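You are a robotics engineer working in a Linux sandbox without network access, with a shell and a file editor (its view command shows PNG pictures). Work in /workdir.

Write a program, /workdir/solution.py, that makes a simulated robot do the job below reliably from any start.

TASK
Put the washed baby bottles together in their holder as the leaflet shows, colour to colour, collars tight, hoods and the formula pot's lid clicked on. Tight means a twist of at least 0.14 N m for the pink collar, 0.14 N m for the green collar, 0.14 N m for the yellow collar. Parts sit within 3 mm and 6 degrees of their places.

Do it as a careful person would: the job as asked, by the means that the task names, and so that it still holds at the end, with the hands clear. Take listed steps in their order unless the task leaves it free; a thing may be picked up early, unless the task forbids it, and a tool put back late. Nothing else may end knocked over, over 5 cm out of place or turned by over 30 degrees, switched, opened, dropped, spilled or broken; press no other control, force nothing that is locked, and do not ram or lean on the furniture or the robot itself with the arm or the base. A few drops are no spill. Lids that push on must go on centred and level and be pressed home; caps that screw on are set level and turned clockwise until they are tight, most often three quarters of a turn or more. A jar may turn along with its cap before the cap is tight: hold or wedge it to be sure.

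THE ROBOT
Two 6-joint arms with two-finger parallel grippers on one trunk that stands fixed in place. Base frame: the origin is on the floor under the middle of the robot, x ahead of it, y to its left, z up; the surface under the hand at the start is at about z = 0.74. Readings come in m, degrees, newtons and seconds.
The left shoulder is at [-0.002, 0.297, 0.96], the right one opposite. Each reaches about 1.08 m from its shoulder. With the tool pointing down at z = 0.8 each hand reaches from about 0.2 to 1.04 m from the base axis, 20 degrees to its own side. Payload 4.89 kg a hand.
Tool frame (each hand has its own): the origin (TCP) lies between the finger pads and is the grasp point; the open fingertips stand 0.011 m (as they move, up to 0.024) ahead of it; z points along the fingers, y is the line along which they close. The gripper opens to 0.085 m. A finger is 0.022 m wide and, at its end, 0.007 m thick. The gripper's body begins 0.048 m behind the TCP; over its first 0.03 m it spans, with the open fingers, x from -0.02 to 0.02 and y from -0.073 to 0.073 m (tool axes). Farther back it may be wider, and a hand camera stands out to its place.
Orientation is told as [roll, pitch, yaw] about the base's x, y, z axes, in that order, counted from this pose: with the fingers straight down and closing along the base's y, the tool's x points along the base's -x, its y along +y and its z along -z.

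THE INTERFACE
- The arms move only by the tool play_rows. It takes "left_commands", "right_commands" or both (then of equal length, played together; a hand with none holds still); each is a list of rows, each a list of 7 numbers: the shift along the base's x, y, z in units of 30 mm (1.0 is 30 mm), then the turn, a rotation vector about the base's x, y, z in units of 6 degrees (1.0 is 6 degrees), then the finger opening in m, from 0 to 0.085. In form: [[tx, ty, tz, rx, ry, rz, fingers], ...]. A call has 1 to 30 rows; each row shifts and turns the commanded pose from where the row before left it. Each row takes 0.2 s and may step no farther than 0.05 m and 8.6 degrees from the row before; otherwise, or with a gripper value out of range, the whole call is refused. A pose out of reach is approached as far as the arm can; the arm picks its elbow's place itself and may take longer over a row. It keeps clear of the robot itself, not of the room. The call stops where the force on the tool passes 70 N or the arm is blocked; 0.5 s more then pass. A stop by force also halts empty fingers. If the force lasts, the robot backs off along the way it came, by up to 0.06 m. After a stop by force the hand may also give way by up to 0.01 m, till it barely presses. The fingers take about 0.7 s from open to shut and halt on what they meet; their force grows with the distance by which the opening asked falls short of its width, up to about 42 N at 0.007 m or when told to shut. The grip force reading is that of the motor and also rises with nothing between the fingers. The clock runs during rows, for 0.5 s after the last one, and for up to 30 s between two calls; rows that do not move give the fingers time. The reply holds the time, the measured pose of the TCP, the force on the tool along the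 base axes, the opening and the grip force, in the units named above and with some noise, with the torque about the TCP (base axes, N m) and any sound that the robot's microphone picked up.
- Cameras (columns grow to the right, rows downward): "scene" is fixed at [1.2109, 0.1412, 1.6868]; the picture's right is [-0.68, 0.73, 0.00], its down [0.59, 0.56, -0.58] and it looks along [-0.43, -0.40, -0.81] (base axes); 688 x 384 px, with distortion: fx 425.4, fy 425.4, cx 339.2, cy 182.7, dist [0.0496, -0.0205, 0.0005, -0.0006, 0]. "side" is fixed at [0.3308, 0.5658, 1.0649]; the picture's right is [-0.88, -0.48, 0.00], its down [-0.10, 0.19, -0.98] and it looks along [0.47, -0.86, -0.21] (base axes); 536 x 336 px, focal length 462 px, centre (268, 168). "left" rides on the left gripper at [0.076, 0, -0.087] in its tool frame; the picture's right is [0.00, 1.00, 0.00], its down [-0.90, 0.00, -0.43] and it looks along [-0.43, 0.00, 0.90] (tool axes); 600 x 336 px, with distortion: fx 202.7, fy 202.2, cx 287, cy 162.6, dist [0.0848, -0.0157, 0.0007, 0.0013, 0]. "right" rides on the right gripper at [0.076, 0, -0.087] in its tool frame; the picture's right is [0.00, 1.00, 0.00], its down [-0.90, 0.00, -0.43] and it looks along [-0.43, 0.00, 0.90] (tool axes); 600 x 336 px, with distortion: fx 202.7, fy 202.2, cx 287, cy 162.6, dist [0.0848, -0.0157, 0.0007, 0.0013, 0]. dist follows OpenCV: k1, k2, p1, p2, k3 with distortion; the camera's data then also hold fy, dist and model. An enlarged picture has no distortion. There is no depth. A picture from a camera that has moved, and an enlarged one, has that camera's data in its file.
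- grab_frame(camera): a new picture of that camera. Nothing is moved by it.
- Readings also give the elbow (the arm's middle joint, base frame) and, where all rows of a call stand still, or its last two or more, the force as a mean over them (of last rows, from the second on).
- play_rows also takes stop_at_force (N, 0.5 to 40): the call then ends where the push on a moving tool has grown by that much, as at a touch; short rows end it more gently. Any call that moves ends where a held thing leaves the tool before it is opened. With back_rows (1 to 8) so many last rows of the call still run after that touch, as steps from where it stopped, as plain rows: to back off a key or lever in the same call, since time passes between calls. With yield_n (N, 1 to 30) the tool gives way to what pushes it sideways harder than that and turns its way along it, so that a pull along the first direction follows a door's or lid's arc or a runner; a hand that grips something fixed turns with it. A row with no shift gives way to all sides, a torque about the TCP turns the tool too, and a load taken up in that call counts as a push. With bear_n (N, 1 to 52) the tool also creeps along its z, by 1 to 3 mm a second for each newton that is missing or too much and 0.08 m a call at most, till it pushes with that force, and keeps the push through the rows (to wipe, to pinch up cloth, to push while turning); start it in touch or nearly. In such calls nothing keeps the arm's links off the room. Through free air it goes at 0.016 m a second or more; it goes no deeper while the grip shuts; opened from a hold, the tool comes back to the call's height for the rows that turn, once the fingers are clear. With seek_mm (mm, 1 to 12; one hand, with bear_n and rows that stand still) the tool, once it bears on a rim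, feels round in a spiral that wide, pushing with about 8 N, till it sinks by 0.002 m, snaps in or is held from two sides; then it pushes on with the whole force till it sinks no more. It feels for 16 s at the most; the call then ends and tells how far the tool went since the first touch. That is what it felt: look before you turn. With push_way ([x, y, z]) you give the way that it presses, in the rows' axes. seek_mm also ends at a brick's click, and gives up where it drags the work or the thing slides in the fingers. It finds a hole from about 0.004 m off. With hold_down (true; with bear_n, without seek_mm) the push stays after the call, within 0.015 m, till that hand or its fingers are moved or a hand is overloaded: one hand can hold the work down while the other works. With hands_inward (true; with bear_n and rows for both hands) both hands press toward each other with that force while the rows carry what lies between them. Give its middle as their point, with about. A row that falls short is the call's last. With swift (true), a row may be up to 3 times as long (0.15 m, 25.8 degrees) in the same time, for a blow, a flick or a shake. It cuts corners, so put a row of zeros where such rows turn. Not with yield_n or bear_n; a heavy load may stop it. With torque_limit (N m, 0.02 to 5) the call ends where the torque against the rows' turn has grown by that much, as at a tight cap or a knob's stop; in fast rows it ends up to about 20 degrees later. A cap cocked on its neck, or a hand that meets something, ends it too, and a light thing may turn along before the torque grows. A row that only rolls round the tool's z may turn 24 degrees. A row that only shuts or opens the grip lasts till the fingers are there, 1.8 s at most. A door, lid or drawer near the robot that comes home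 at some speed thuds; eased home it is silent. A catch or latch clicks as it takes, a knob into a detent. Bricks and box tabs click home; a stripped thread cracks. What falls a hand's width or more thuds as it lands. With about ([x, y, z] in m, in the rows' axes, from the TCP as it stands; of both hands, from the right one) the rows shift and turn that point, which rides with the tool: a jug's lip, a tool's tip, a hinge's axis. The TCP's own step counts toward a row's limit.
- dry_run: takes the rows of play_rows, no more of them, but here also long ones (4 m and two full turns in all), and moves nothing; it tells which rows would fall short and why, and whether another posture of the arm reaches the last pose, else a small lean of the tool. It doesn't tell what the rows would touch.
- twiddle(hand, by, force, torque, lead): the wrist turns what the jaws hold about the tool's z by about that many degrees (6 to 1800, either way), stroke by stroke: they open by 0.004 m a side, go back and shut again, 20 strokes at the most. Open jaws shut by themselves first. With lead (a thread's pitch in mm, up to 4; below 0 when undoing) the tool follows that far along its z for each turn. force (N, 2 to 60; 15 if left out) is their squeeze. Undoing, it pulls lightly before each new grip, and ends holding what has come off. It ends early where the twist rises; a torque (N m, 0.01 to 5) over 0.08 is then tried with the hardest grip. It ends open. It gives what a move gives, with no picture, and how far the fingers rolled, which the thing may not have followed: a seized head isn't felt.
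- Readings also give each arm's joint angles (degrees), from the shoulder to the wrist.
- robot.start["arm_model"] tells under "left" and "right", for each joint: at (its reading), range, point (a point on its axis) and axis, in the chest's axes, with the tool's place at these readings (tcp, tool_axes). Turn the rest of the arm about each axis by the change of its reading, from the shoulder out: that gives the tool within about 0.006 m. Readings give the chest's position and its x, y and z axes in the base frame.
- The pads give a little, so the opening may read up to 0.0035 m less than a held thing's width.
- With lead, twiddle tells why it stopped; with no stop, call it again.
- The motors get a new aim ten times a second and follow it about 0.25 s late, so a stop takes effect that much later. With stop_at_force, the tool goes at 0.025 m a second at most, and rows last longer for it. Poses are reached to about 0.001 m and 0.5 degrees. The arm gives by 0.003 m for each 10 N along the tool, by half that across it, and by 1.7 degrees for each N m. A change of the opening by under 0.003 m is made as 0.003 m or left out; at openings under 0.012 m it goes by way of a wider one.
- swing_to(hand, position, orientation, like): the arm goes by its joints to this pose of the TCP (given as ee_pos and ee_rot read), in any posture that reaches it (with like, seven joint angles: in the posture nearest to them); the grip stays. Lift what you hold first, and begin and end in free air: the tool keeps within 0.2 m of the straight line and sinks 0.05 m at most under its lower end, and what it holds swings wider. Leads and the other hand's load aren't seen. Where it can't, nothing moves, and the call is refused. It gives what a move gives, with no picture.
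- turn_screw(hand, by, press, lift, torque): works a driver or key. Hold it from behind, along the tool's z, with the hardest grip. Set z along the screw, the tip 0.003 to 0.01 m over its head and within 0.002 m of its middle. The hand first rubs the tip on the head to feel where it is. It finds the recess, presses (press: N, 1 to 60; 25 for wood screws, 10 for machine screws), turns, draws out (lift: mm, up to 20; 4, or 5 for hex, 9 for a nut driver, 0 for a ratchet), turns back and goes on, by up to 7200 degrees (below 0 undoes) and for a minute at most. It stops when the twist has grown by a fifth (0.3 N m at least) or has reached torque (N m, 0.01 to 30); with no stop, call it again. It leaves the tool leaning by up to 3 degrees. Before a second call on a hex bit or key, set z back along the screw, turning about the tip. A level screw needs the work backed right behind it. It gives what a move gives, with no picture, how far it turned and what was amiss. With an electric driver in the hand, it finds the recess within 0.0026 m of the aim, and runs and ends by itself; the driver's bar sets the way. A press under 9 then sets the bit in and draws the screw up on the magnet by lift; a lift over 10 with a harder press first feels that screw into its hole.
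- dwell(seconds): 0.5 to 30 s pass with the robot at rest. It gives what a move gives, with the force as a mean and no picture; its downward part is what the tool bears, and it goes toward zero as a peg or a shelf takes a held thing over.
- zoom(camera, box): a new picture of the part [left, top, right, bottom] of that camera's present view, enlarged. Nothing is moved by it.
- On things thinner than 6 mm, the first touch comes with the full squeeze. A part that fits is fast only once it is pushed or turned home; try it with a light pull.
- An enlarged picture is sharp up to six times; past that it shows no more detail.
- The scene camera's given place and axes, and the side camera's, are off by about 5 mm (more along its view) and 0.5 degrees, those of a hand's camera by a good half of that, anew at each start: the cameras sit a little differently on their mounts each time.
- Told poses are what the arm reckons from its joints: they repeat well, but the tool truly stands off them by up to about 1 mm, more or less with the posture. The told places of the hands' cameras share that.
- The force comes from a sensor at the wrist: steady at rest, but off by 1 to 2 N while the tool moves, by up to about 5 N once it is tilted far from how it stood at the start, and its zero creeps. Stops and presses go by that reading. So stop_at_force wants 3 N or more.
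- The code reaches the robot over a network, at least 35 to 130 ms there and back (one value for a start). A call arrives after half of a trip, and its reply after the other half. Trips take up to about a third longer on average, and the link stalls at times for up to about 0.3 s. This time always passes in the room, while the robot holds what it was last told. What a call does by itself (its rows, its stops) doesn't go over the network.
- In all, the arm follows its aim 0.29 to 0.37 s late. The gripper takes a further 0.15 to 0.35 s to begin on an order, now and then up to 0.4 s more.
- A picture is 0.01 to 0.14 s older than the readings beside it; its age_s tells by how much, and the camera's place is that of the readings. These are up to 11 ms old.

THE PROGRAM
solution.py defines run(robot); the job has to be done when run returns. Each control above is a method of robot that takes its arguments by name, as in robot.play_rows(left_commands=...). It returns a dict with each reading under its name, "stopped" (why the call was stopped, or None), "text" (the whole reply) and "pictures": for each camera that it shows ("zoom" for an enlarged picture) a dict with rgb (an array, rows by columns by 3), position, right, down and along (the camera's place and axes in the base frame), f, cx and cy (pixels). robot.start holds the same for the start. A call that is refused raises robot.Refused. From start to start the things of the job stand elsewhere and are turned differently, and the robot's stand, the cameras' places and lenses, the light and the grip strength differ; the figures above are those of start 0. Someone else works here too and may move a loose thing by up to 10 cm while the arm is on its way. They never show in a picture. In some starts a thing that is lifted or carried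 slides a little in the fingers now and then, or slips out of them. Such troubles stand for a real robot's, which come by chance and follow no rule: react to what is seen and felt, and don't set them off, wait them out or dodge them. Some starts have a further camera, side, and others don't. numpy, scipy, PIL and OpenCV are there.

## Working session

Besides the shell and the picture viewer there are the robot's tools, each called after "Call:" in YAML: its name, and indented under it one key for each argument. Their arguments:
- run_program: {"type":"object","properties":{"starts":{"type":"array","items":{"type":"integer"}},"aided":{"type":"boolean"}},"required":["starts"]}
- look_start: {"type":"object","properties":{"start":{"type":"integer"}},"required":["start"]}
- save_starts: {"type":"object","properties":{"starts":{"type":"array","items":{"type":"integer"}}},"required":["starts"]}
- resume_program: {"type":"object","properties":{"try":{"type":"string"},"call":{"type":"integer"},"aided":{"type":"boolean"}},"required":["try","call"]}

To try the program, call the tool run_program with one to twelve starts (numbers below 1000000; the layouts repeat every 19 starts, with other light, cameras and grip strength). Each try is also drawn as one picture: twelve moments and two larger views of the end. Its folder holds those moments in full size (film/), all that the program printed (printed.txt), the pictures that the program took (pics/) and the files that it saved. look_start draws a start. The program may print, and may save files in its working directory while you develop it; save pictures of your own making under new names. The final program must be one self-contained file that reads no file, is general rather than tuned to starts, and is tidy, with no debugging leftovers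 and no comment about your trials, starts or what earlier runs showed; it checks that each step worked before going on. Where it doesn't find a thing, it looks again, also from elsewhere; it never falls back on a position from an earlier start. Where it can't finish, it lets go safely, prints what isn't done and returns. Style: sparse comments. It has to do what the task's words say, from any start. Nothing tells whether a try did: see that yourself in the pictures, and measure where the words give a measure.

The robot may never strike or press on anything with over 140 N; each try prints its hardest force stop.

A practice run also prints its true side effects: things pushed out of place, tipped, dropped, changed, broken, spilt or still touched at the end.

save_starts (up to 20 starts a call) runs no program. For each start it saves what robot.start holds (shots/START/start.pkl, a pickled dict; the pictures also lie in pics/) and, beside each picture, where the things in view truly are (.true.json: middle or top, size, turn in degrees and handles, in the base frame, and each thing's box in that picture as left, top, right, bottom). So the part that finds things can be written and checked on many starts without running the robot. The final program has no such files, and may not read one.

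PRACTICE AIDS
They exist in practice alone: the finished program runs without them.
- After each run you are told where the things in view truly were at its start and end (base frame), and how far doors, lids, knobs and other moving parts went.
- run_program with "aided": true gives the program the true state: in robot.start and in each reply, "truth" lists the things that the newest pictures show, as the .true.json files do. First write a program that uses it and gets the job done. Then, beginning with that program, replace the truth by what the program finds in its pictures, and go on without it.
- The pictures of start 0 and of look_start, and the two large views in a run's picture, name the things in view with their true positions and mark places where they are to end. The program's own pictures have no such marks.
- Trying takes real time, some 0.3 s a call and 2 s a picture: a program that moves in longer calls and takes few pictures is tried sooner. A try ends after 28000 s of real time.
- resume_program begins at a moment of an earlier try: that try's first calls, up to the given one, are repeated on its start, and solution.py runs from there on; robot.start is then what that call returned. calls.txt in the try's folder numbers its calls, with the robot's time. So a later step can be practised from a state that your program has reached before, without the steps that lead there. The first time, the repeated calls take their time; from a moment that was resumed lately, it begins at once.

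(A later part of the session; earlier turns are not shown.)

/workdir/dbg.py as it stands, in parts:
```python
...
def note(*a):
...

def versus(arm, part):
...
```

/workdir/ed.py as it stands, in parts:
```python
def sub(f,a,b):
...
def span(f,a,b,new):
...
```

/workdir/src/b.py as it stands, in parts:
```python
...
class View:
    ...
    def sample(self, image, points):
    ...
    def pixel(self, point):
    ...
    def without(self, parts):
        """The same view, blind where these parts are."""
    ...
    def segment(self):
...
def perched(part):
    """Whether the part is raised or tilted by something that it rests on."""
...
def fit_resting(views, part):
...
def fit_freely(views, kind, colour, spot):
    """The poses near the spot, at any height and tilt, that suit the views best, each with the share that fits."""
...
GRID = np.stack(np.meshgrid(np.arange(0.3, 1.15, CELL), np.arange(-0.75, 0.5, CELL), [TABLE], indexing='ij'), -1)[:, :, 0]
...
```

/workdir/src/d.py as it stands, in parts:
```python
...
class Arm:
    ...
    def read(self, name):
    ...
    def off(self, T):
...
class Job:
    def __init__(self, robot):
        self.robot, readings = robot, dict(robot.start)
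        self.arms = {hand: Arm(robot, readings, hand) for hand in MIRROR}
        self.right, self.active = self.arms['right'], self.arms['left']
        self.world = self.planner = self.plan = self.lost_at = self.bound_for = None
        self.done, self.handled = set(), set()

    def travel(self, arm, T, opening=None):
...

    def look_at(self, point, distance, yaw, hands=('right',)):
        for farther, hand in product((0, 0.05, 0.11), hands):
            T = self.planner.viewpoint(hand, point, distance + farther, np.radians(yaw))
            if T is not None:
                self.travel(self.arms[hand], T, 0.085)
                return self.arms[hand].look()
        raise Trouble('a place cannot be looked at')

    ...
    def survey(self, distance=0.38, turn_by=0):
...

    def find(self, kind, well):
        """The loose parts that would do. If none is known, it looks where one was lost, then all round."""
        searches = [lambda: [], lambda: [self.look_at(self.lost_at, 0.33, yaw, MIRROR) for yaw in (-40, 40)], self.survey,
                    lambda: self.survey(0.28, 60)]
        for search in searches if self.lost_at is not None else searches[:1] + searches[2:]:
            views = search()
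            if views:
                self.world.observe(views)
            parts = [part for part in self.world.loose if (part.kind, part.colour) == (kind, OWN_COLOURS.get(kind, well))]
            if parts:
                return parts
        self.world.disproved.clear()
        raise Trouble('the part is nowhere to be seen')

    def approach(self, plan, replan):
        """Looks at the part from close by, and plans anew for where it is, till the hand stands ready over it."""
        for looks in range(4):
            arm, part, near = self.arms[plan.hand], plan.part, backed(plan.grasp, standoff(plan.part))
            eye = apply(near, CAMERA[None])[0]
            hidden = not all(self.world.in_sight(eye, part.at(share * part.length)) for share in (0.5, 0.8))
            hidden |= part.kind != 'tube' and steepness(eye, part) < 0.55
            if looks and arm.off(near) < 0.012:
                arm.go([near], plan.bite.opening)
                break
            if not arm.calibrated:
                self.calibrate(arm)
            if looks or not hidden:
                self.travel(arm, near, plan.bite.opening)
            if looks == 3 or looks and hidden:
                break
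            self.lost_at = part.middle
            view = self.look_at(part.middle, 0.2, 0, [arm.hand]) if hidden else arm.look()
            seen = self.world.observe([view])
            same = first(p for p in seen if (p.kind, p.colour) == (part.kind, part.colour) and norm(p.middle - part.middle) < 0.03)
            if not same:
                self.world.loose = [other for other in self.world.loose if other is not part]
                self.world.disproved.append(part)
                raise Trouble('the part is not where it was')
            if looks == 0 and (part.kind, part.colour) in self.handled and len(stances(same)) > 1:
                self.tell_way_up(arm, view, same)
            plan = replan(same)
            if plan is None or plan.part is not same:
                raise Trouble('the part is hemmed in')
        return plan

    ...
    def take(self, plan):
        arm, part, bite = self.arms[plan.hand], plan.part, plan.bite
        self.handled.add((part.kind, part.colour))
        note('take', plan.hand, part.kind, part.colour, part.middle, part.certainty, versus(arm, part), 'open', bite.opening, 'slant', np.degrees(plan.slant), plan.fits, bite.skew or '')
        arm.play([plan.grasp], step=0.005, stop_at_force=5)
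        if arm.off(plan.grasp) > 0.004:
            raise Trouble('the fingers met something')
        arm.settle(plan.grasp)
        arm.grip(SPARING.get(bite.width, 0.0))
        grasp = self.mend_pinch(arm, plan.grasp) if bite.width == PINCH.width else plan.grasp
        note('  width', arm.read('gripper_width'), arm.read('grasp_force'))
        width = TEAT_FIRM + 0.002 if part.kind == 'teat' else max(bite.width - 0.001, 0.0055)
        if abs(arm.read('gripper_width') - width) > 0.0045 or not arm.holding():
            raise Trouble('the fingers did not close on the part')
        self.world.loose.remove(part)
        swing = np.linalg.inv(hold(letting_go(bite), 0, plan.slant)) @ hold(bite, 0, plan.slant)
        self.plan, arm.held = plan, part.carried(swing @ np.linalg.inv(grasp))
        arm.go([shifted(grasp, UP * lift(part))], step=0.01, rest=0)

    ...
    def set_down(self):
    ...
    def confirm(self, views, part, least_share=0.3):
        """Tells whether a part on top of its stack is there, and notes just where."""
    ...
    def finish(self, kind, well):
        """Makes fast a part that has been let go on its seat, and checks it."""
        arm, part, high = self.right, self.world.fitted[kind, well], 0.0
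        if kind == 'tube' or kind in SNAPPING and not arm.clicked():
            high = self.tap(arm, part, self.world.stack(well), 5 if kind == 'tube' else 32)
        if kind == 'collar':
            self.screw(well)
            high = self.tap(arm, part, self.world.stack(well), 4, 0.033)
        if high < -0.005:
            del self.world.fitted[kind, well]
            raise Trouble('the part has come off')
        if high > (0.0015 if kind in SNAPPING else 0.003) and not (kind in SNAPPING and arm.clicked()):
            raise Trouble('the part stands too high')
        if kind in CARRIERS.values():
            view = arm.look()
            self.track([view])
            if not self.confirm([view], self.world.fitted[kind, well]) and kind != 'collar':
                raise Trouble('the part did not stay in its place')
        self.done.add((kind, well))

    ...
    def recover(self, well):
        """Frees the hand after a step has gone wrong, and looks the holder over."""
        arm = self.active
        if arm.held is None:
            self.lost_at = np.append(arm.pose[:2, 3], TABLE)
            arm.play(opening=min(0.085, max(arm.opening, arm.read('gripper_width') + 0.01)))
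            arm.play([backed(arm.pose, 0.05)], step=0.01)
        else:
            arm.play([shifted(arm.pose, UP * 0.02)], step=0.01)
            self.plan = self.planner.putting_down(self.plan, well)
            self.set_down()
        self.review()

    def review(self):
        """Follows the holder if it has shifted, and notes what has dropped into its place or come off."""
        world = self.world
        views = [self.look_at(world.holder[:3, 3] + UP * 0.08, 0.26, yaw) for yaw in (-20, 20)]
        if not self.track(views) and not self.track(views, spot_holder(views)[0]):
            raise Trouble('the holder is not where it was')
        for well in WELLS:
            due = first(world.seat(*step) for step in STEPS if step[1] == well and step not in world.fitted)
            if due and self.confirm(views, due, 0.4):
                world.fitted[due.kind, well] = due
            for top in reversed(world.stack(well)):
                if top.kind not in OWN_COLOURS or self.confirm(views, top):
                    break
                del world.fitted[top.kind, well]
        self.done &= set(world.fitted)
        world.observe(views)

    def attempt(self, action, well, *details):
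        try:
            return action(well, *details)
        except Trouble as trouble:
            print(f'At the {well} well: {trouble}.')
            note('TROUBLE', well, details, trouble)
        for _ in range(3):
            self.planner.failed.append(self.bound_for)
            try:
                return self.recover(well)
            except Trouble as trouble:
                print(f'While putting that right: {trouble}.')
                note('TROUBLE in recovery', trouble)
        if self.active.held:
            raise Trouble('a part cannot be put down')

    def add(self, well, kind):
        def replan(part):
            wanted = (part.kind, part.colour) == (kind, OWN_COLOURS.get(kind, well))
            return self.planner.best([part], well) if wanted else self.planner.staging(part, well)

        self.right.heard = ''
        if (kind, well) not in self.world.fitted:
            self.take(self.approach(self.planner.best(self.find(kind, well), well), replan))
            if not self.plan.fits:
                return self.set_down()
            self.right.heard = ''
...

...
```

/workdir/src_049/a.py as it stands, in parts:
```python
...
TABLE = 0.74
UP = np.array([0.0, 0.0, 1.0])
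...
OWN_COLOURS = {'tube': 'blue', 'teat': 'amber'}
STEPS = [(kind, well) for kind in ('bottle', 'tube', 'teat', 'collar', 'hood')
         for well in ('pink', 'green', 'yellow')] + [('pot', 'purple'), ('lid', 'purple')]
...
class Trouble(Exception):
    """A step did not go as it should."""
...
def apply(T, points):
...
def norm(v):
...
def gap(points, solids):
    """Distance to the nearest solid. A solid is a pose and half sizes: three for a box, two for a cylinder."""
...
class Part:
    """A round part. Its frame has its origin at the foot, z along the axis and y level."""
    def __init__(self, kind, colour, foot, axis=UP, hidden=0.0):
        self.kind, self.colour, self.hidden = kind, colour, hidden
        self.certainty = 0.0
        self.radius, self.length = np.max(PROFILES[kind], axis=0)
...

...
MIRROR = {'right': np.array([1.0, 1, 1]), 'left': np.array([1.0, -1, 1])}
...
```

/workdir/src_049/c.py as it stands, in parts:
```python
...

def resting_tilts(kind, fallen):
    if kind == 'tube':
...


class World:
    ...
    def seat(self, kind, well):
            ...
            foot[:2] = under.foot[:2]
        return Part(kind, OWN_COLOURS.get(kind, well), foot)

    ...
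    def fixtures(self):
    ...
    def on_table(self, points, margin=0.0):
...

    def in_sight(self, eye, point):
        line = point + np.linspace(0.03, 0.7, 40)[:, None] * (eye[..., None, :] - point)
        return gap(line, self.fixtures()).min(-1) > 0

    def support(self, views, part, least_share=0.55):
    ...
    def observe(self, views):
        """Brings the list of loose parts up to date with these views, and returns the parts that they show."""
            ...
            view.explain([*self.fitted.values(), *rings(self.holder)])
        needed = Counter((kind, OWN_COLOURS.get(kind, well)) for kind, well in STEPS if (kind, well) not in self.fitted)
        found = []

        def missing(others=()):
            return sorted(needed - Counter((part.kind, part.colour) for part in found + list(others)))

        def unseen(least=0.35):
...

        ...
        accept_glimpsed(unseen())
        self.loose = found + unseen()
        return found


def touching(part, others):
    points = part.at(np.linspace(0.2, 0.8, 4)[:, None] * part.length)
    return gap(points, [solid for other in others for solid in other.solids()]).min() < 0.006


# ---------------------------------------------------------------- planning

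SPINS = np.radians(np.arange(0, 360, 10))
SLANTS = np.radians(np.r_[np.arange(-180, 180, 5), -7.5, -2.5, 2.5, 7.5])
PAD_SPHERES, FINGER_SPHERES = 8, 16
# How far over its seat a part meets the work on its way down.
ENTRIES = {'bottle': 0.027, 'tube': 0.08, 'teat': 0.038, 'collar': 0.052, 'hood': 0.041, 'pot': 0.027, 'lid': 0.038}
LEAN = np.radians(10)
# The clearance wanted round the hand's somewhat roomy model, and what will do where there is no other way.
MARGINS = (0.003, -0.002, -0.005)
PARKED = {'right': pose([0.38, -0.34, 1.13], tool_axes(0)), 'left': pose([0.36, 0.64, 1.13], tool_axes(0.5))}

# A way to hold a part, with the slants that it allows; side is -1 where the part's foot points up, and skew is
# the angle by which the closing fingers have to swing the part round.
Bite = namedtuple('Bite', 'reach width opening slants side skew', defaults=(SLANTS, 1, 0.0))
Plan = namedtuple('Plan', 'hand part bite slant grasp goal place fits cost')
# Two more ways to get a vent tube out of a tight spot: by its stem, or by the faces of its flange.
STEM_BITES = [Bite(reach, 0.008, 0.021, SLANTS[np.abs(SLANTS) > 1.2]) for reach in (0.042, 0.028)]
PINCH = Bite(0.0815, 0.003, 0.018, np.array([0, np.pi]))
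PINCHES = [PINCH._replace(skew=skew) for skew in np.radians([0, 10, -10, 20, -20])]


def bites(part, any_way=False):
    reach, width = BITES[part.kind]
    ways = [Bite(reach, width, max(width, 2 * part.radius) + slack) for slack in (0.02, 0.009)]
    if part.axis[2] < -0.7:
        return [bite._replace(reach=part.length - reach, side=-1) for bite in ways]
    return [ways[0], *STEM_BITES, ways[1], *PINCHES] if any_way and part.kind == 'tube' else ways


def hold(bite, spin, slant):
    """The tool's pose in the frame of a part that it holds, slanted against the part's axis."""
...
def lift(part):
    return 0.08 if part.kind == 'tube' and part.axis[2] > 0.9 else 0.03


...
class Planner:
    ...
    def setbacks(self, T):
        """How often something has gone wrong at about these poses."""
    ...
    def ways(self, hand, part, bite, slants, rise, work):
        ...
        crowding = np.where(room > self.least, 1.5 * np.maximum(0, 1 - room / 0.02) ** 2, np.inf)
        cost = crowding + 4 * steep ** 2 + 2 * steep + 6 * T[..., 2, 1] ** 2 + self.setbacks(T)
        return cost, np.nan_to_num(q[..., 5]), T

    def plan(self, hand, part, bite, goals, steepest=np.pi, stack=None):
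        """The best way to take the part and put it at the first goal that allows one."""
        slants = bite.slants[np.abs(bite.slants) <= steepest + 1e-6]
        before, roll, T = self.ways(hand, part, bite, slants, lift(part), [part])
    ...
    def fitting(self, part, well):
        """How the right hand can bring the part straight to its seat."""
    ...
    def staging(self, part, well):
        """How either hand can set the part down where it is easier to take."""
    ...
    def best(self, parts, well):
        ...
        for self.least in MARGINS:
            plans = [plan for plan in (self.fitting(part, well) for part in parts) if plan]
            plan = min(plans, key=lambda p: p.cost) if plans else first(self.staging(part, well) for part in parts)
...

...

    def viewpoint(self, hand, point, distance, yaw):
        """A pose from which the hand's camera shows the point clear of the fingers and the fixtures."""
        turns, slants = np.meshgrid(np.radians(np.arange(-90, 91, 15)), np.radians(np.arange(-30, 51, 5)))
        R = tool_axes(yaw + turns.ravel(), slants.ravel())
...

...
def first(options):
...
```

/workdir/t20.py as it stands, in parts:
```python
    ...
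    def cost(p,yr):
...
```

```bash
cd /workdir && cat > /tmp/e.py <<'EOF'
from ed import *
# ---- world
sub('c', """    def in_sight(self, eye, point):
        line = point + np.linspace(0.03, 0.7, 40)[:, None] * (eye[..., None, :] - point)
        return gap(line, self.fixtures()).min(-1) > 0
""", """    def in_sight(self, eye, point, parts=()):
        line = point + np.linspace(0.03, 0.7, 40)[:, None] * (eye[..., None, :] - point)
        return gap(line, self.fixtures() + [solid for part in parts for solid in part.solids()]).min(-1) > 0

    def alike(self, sort):
        return [part for part in self.loose if part.sort == sort]

    def needed(self):
        return Counter(sort_of(*step) for step in STEPS if step not in self.fitted)
""")
sub('c', """        needed = Counter((kind, OWN_COLOURS.get(kind, well)) for kind, well in STEPS if (kind, well) not in self.fitted)
        found = []
""", """        needed, found = self.needed(), []
""")
sub('c', """        self.loose = found + unseen()
        return found
""", """        self.loose = found + unseen()
        return found

    def bare(self, views, known):
        \"\"\"The views, blind where the fitted and these loose parts are.\"\"\"
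        views = [view.without([*self.fitted.values(), *known]) for view in views]
        for view in views:
            view.segment()
        return views

    def patches(self, views, colour, near):
        \"\"\"Places over the table where the views agree on something of this colour, the likeliest first.\"\"\"
        points = (GRID[::4, ::4, None] + np.arange(0.015, 0.1, 0.01)[:, None] * UP).reshape(-1, 3)
        points = points[self.on_table(points) & (gap(points, self.furniture) > 0.012)]
        votes = sum(view.sample(cv2.GaussianBlur(view.masks[colour] - np.float32(0.35) * view.open, (0, 0),
                                                 0.008 / view.pixel(view.eye * [1, 1, 0] + TABLE * UP)), points) for view in views)
        merit = np.where(votes > 0.15, votes, 0) / (0.15 + norm(points - near))
        while merit.max() > 0:
            spot = points[np.argmax(merit)]
            merit[norm((points - spot)[:, :2]) < 0.08] = 0
            yield spot

    def pin_down(self, views, sort, spot):
        \"\"\"Notes the part near the spot, which may rest on or against something, and tells whether there is one.\"\"\"
        flat = min((part for part in self.observe(views) if part.sort == sort and norm(part.middle - spot) < 0.08),
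                   key=lambda part: norm(part.middle - spot), default=None)
        others = [part for part in self.loose if part is not flat]
        views, solids = self.bare(views, others), self.solids([flat])
        best, best_share = flat, max(0.35, 0.1 + (fit_resting(views, flat)[1] if flat else 0))
        note('  flat', flat and versus(None, flat), best_share)
        for middle in islice(self.patches(views, sort[1], spot), 1):
            for part, share in fit_freely(views, *sort, middle):
                spheres = part.spheres()
                room = (gap(apply(part.frame, spheres[:, :3]), solids) - spheres[:, 3]).min()
                note('    free', share, room, perched(part), part.middle, np.degrees(part.heading), versus(None, part))
                if perched(part) and room < 0.01 and share + 0.03 * part.axis[2] > best_share:
                    best, best_share = part, share + 0.03 * part.axis[2]
        self.loose = others + ([best] if best else [])
        note('  pinned', best and (perched(best), best.middle, versus(None, best)))
        return best is not None
""")
s=open('/workdir/src/c.py').read()
s=s.replace("(part.kind, part.colour)","part.sort")
open('/workdir/src/c.py','w').write(s)
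sub('c', "        return Part(kind, OWN_COLOURS.get(kind, well), foot)", "        return Part(*sort_of(kind, well), foot)")
sub('c', "def resting_tilts(kind, fallen):", "def sort_of(kind, well):\n    return kind, OWN_COLOURS.get(kind, well)\n\n\ndef resting_tilts(kind, fallen):")
sub('a', "        self.kind, self.colour, self.hidden = kind, colour, hidden\n", "        self.kind, self.colour, self.sort, self.hidden = kind, colour, (kind, colour), hidden\n")
# ---- planning
sub('c', """    if part.axis[2] < -0.7:
        return [bite._replace(reach=part.length - reach, side=-1) for bite in ways]
""", """    if part.axis[2] < -0.7 and part.kind == 'tube':
        return STEM_BITES[::-1] if any_way else []
    if part.axis[2] < -0.7:
        return [bite._replace(reach=part.length - reach, side=-1) for bite in ways]
""")
sub('c', "    return 0.08 if part.kind == 'tube' and part.axis[2] > 0.9 else 0.03", "    return 0.08 if part.kind == 'tube' and abs(part.axis[2]) > 0.9 else 0.04 if perched(part) else 0.03")
sub('c', "plans = [plan for plan in (self.fitting(part, well) for part in parts) if plan]", "plans = [plan for plan in (self.fitting(part, well) for part in parts if not perched(part)) if plan]")
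sub('c', '''    def viewpoint(self, hand, point, distance, yaw):
        """A pose from which the hand's camera shows the point clear of the fingers and the fixtures."""
''', '''    def viewpoint(self, hand, point, distance, yaw, earlier=()):
        """A pose from which the hand's camera shows the point freely, and from another side than earlier views."""
''')
sub('c', """+ self.setbacks(T)
        return T[np.argmin(cost)] if np.isfinite(cost.min()) else None
""", """+ self.setbacks(T)
        if earlier:
            apart = np.min([norm(eyes - view.eye) for view in earlier], 0) / distance
            cost += 3 * ~self.world.in_sight(eyes, point, self.world.fitted.values()) - 6 * np.minimum(apart, 0.8)
        return T[np.argmin(cost)] if np.isfinite(cost.min()) else None
""")
# ---- job
sub('d', "    def look_at(self, point, distance, yaw, hands=('right',)):", "    def look_at(self, point, distance, yaw, hands=('right',), earlier=()):")
sub('d', "distance + farther, np.radians(yaw))", "distance + farther, np.radians(yaw), earlier)")
span('d', "    def find(self, kind, well):", "    def approach(self, plan, replan):", '''    def wider_looks(self):
        if self.lost_at is not None:
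            yield [self.look_at(self.lost_at, 0.33, yaw, MIRROR) for yaw in (-40, 40)]
        yield self.survey()
        yield self.survey(0.28, 60)

    def search(self, sort, looks):
        """Goes through the looks till a missing part shows, and looks from all sides at whatever may be it."""
        world = self.world
        known, count = world.loose, len(world.alike(sort))
        near = world.holder[:3, 3] if self.lost_at is None else self.lost_at
        for views in looks:
            world.observe(views)
            for spot in islice(world.patches(world.bare(views, known), sort[1], near), 2):
                note('  patch', sort, spot)
                sides = []
                for yaw in (0, 90, -90, 0):
                    sides.append(self.look_at(spot, 0.24, yaw, MIRROR, sides))
                if world.pin_down(sides, sort, spot) and len(world.alike(sort)) > count:
                    return
            if len(world.alike(sort)) > count:
                return
        world.disproved.clear()

    def find(self, sort):
        if not self.world.alike(sort):
            self.search(sort, self.wider_looks())
        if not self.world.alike(sort):
            raise Trouble('the part is nowhere to be seen')
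        return self.world.alike(sort)

''')
sub('d', """            if looks or not hidden:
                self.travel(arm, near, plan.bite.opening)
            if looks == 3 or looks and hidden:
""", """            if looks or not hidden or perched(part):
                self.travel(arm, near, plan.bite.opening)
            if looks == 3 or looks and hidden or perched(part):
""")
sub('d', "first(p for p in seen if (p.kind, p.colour) == (part.kind, part.colour) and norm", "first(p for p in seen if p.sort == part.sort and norm")
sub('d', "if looks == 0 and (part.kind, part.colour) in self.handled", "if looks == 0 and part.sort in self.handled")
sub('d', "        self.handled.add((part.kind, part.colour))\n", "        self.handled.add(part.sort)\n        self.touched, self.absent = part, None\n")
sub('d', "self.world = self.planner = self.plan = self.lost_at = self.bound_for = None", "self.world = self.planner = self.plan = self.lost_at = self.bound_for = self.touched = self.absent = None")
sub('d', """            del self.world.fitted[kind, well]
            raise Trouble('the part has come off')
""", """            self.touched, self.absent = self.world.fitted.pop((kind, well)), (kind, well)
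            raise Trouble('the part has come off')
""")
sub('d', """            self.set_down()
        self.review()
""", """            self.set_down()
        lost = self.touched
        world.loose = [part for part in world.loose if part is not lost]
        views = self.review()
        if lost and len(world.alike(lost.sort)) < world.needed()[lost.sort]:
            self.search(lost.sort, chain([views], self.wider_looks()))
        else:
            world.observe(views)
""")
sub('d', '''        """Frees the hand after a step has gone wrong, and looks the holder over."""
        arm = self.active
''', '''        """Frees the hand after a step has gone wrong, looks the holder over, and finds the part again."""
        arm, world = self.active, self.world
''')
sub('d', '''        """Follows the holder if it has shifted, and notes what has dropped into its place or come off."""''', '''        """Follows the holder, notes what has dropped into its place or come off, and returns the views taken."""''')
sub('d', "            if due and self.confirm(views, due, 0.4):", "            if due and (due.kind, well) != self.absent and self.confirm(views, due, 0.4):")
sub('d', """        self.done &= set(world.fitted)
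        world.observe(views)
""", """        self.done &= set(world.fitted)
        return views
""")
sub('d', """    def attempt(self, action, well, *details):
""", """    def attempt(self, action, well, *details):
        self.touched = None
""")
sub('d', """            wanted = (part.kind, part.colour) == (kind, OWN_COLOURS.get(kind, well))
            return self.planner.best([part], well) if wanted else self.planner.staging(part, well)
""", """            return self.planner.best([part], well) if part.sort == sort_of(kind, well) else self.planner.staging(part, well)
""")
sub('d', "self.find(kind, well), well)", "self.find(sort_of(kind, well)), well)")
EOF
PYTHONPATH=. python /tmp/e.py; python fin.py; grep -n "part.colour)" src/[cd].py | head -20; cat t13.py | head -40
```

```text
unused ['_', '__init__', 'run']
undefined []
1813 lines; long: []
from dev import *
def world(i):
    H,R,L=pickle.load(open(f'v/w{i}.pkl','rb')); w=World(H); w.rack=R; w.loose=[Part(*p) for p in L]; w.furnish(pickle.load(open('v/leaf.pkl','rb'))[i]); return w
def slant(p): return np.degrees(np.arccos(np.clip(-p.grasp[:3,2]@p.part.axis,-1,1)))
def sim(i):
    w=world(i); Q={h:inverse(h,PARKED[h]) for h in MIRROR}; Q0=dict(Q)
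    pl=Planner(w,lambda h:Q[h]); out=[]; t=time.time()
    def run(plan,rise):
        h=plan.hand; part=plan.part; G=plan.grasp
        for o in MIRROR:
            if o!=h: Q[o]=Q0[o]
        st='a'
        try:
            pl.route(h,backed(G,standoff(part)),plan.bite.opening); Q[h]=inverse(h,shifted(G,UP*lift(part))); st='b'
            w.loose.remove(part); S=part.spheres(); load=np.c_[apply(np.linalg.inv(G)@part.frame,S[:,:3]),S[:,3]]
            pl.route(h,shifted(plan.place,UP*rise),plan.bite.width,load)
        except Trouble as e:
            out.append(f'ROUTE{st}!{part.kind}')
            if part in w.loose: w.loose.remove(part)
        Q[h]=inverse(h,backed(plan.place,standoff(part)))
        if h=='left': Q[h]=Q0[h]
    complete={step:w.seat(*step) for step in STEPS}
    for p in list(w.loose):
        if p.kind!='bottle' and not pl.graspable(p,[],complete):
            st=pl.staging(p,'green')
            if st: out.append(f'<{p.kind} {st.hand[0]}{np.degrees(st.slant):.0f}>'); run(st,0.03); w.loose.append(st.goal)
    for kind,well in STEPS:
        for _ in range(5):
            goal=w.seat(kind,well); parts=[p for p in w.loose if (p.kind,p.colour)==(kind,goal.colour)]
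            try: p=pl.best(parts,well)
            except Trouble: out.append(f'FAIL!{kind}{well[0]}{(parts[0].middle-w.holder[:3,3])[:2].round(2)}'); w.loose.remove(parts[0]); w.fitted[kind,well]=goal; p=None; break
            if pl.least<0: out.append('~' if pl.least>-0.004 else '~~~')
            if p.fits: break
            out.append(f'[{p.part.kind[:2]} {p.hand[0]}{np.degrees(p.slant):.0f}/{p.bite.opening*1000:.0f}{chr(107)*int(p.bite.skew!=0)}]'); run(p,0.03); w.loose.append(settled(p.goal))
        if p is None: continue
        run(p,0.03+ENTRIES[kind]); w.fitted[kind,well]=goal
        if slant(p)>1 and kind!='tube' or p.bite.opening!=bites(p.part)[0].opening: out.append(f'{kind[:2]}{slant(p):.0f}'+'t'*int(p.bite.opening!=bites(p.part)[0].opening))
        try:
            if kind=='collar':
                a=np.degrees(pl.stroke(goal,w.stack(well))[1])
```

```bash
cd /workdir && ls && wc -l src/*.py solution.py final_049.py && ls runs | tail -5
```

```text
__pycache__
cam.py
chk.py
dbg.py
dev.py
dv.py
e1.py
e2.py
e3.py
e4.py
e5.py
e6.py
e7.py
e8.py
e9.py
ec.py
ed.py
fin.py
final_035.py
final_041.py
final_049.py
mk.py
p1.py
p2.py
p3.py
p4.py
p5.py
p6.py
p7.py
p8.py
pics
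runs
shots
solution.py
src
src_027
src_030
src_031
src_033
src_035
src_041
src_049
st.py
start0
t1.py
t10.py
t11.py
t12.py
t13.py
t14.py
t15.py
t16.py
t17.py
t18.py
t19.py
t2.py
t20.py
t21.py
t22.py
t23.py
t24.py
t25.py
t26.py
t27.py
t28.py
t29.py
t3.py
t30.py
t31.py
t32.py
t33.py
t34.py
t35.py
t36.py
t37.py
t38.py
t39.py
t4.py
t40.py
t41.py
t42.py
t43.py
t44.py
t45.py
t46.py
t47.py
t48.py
t49.py
t5.py
t50.py
t51.py
t52.py
t53.py
t54.py
t55.py
t56.py
t57.py
t58.py
t59.py
t6.py
t60.py
t61.py
t62.py
t63.py
t64.py
t65.py
t66.py
t7.py
t70.py
t71.py
t72.py
t73.py
t74.py
t75.py
t8.py
t9.py
tile.py
truth.py
v
x1.py
x2.py
x3.py
x4.py
x5.py
x6.py
x7.py
x8.py
   251 src/a.py
   419 src/b.py
   515 src/c.py
    26 src/cam0.py
   107 src/core0.py
   659 src/d.py
    98 src/fit0.py
  1813 solution.py
  1690 final_049.py
  5578 total
055_start4
055_start5
055_start6
055_start8
055_start9
```

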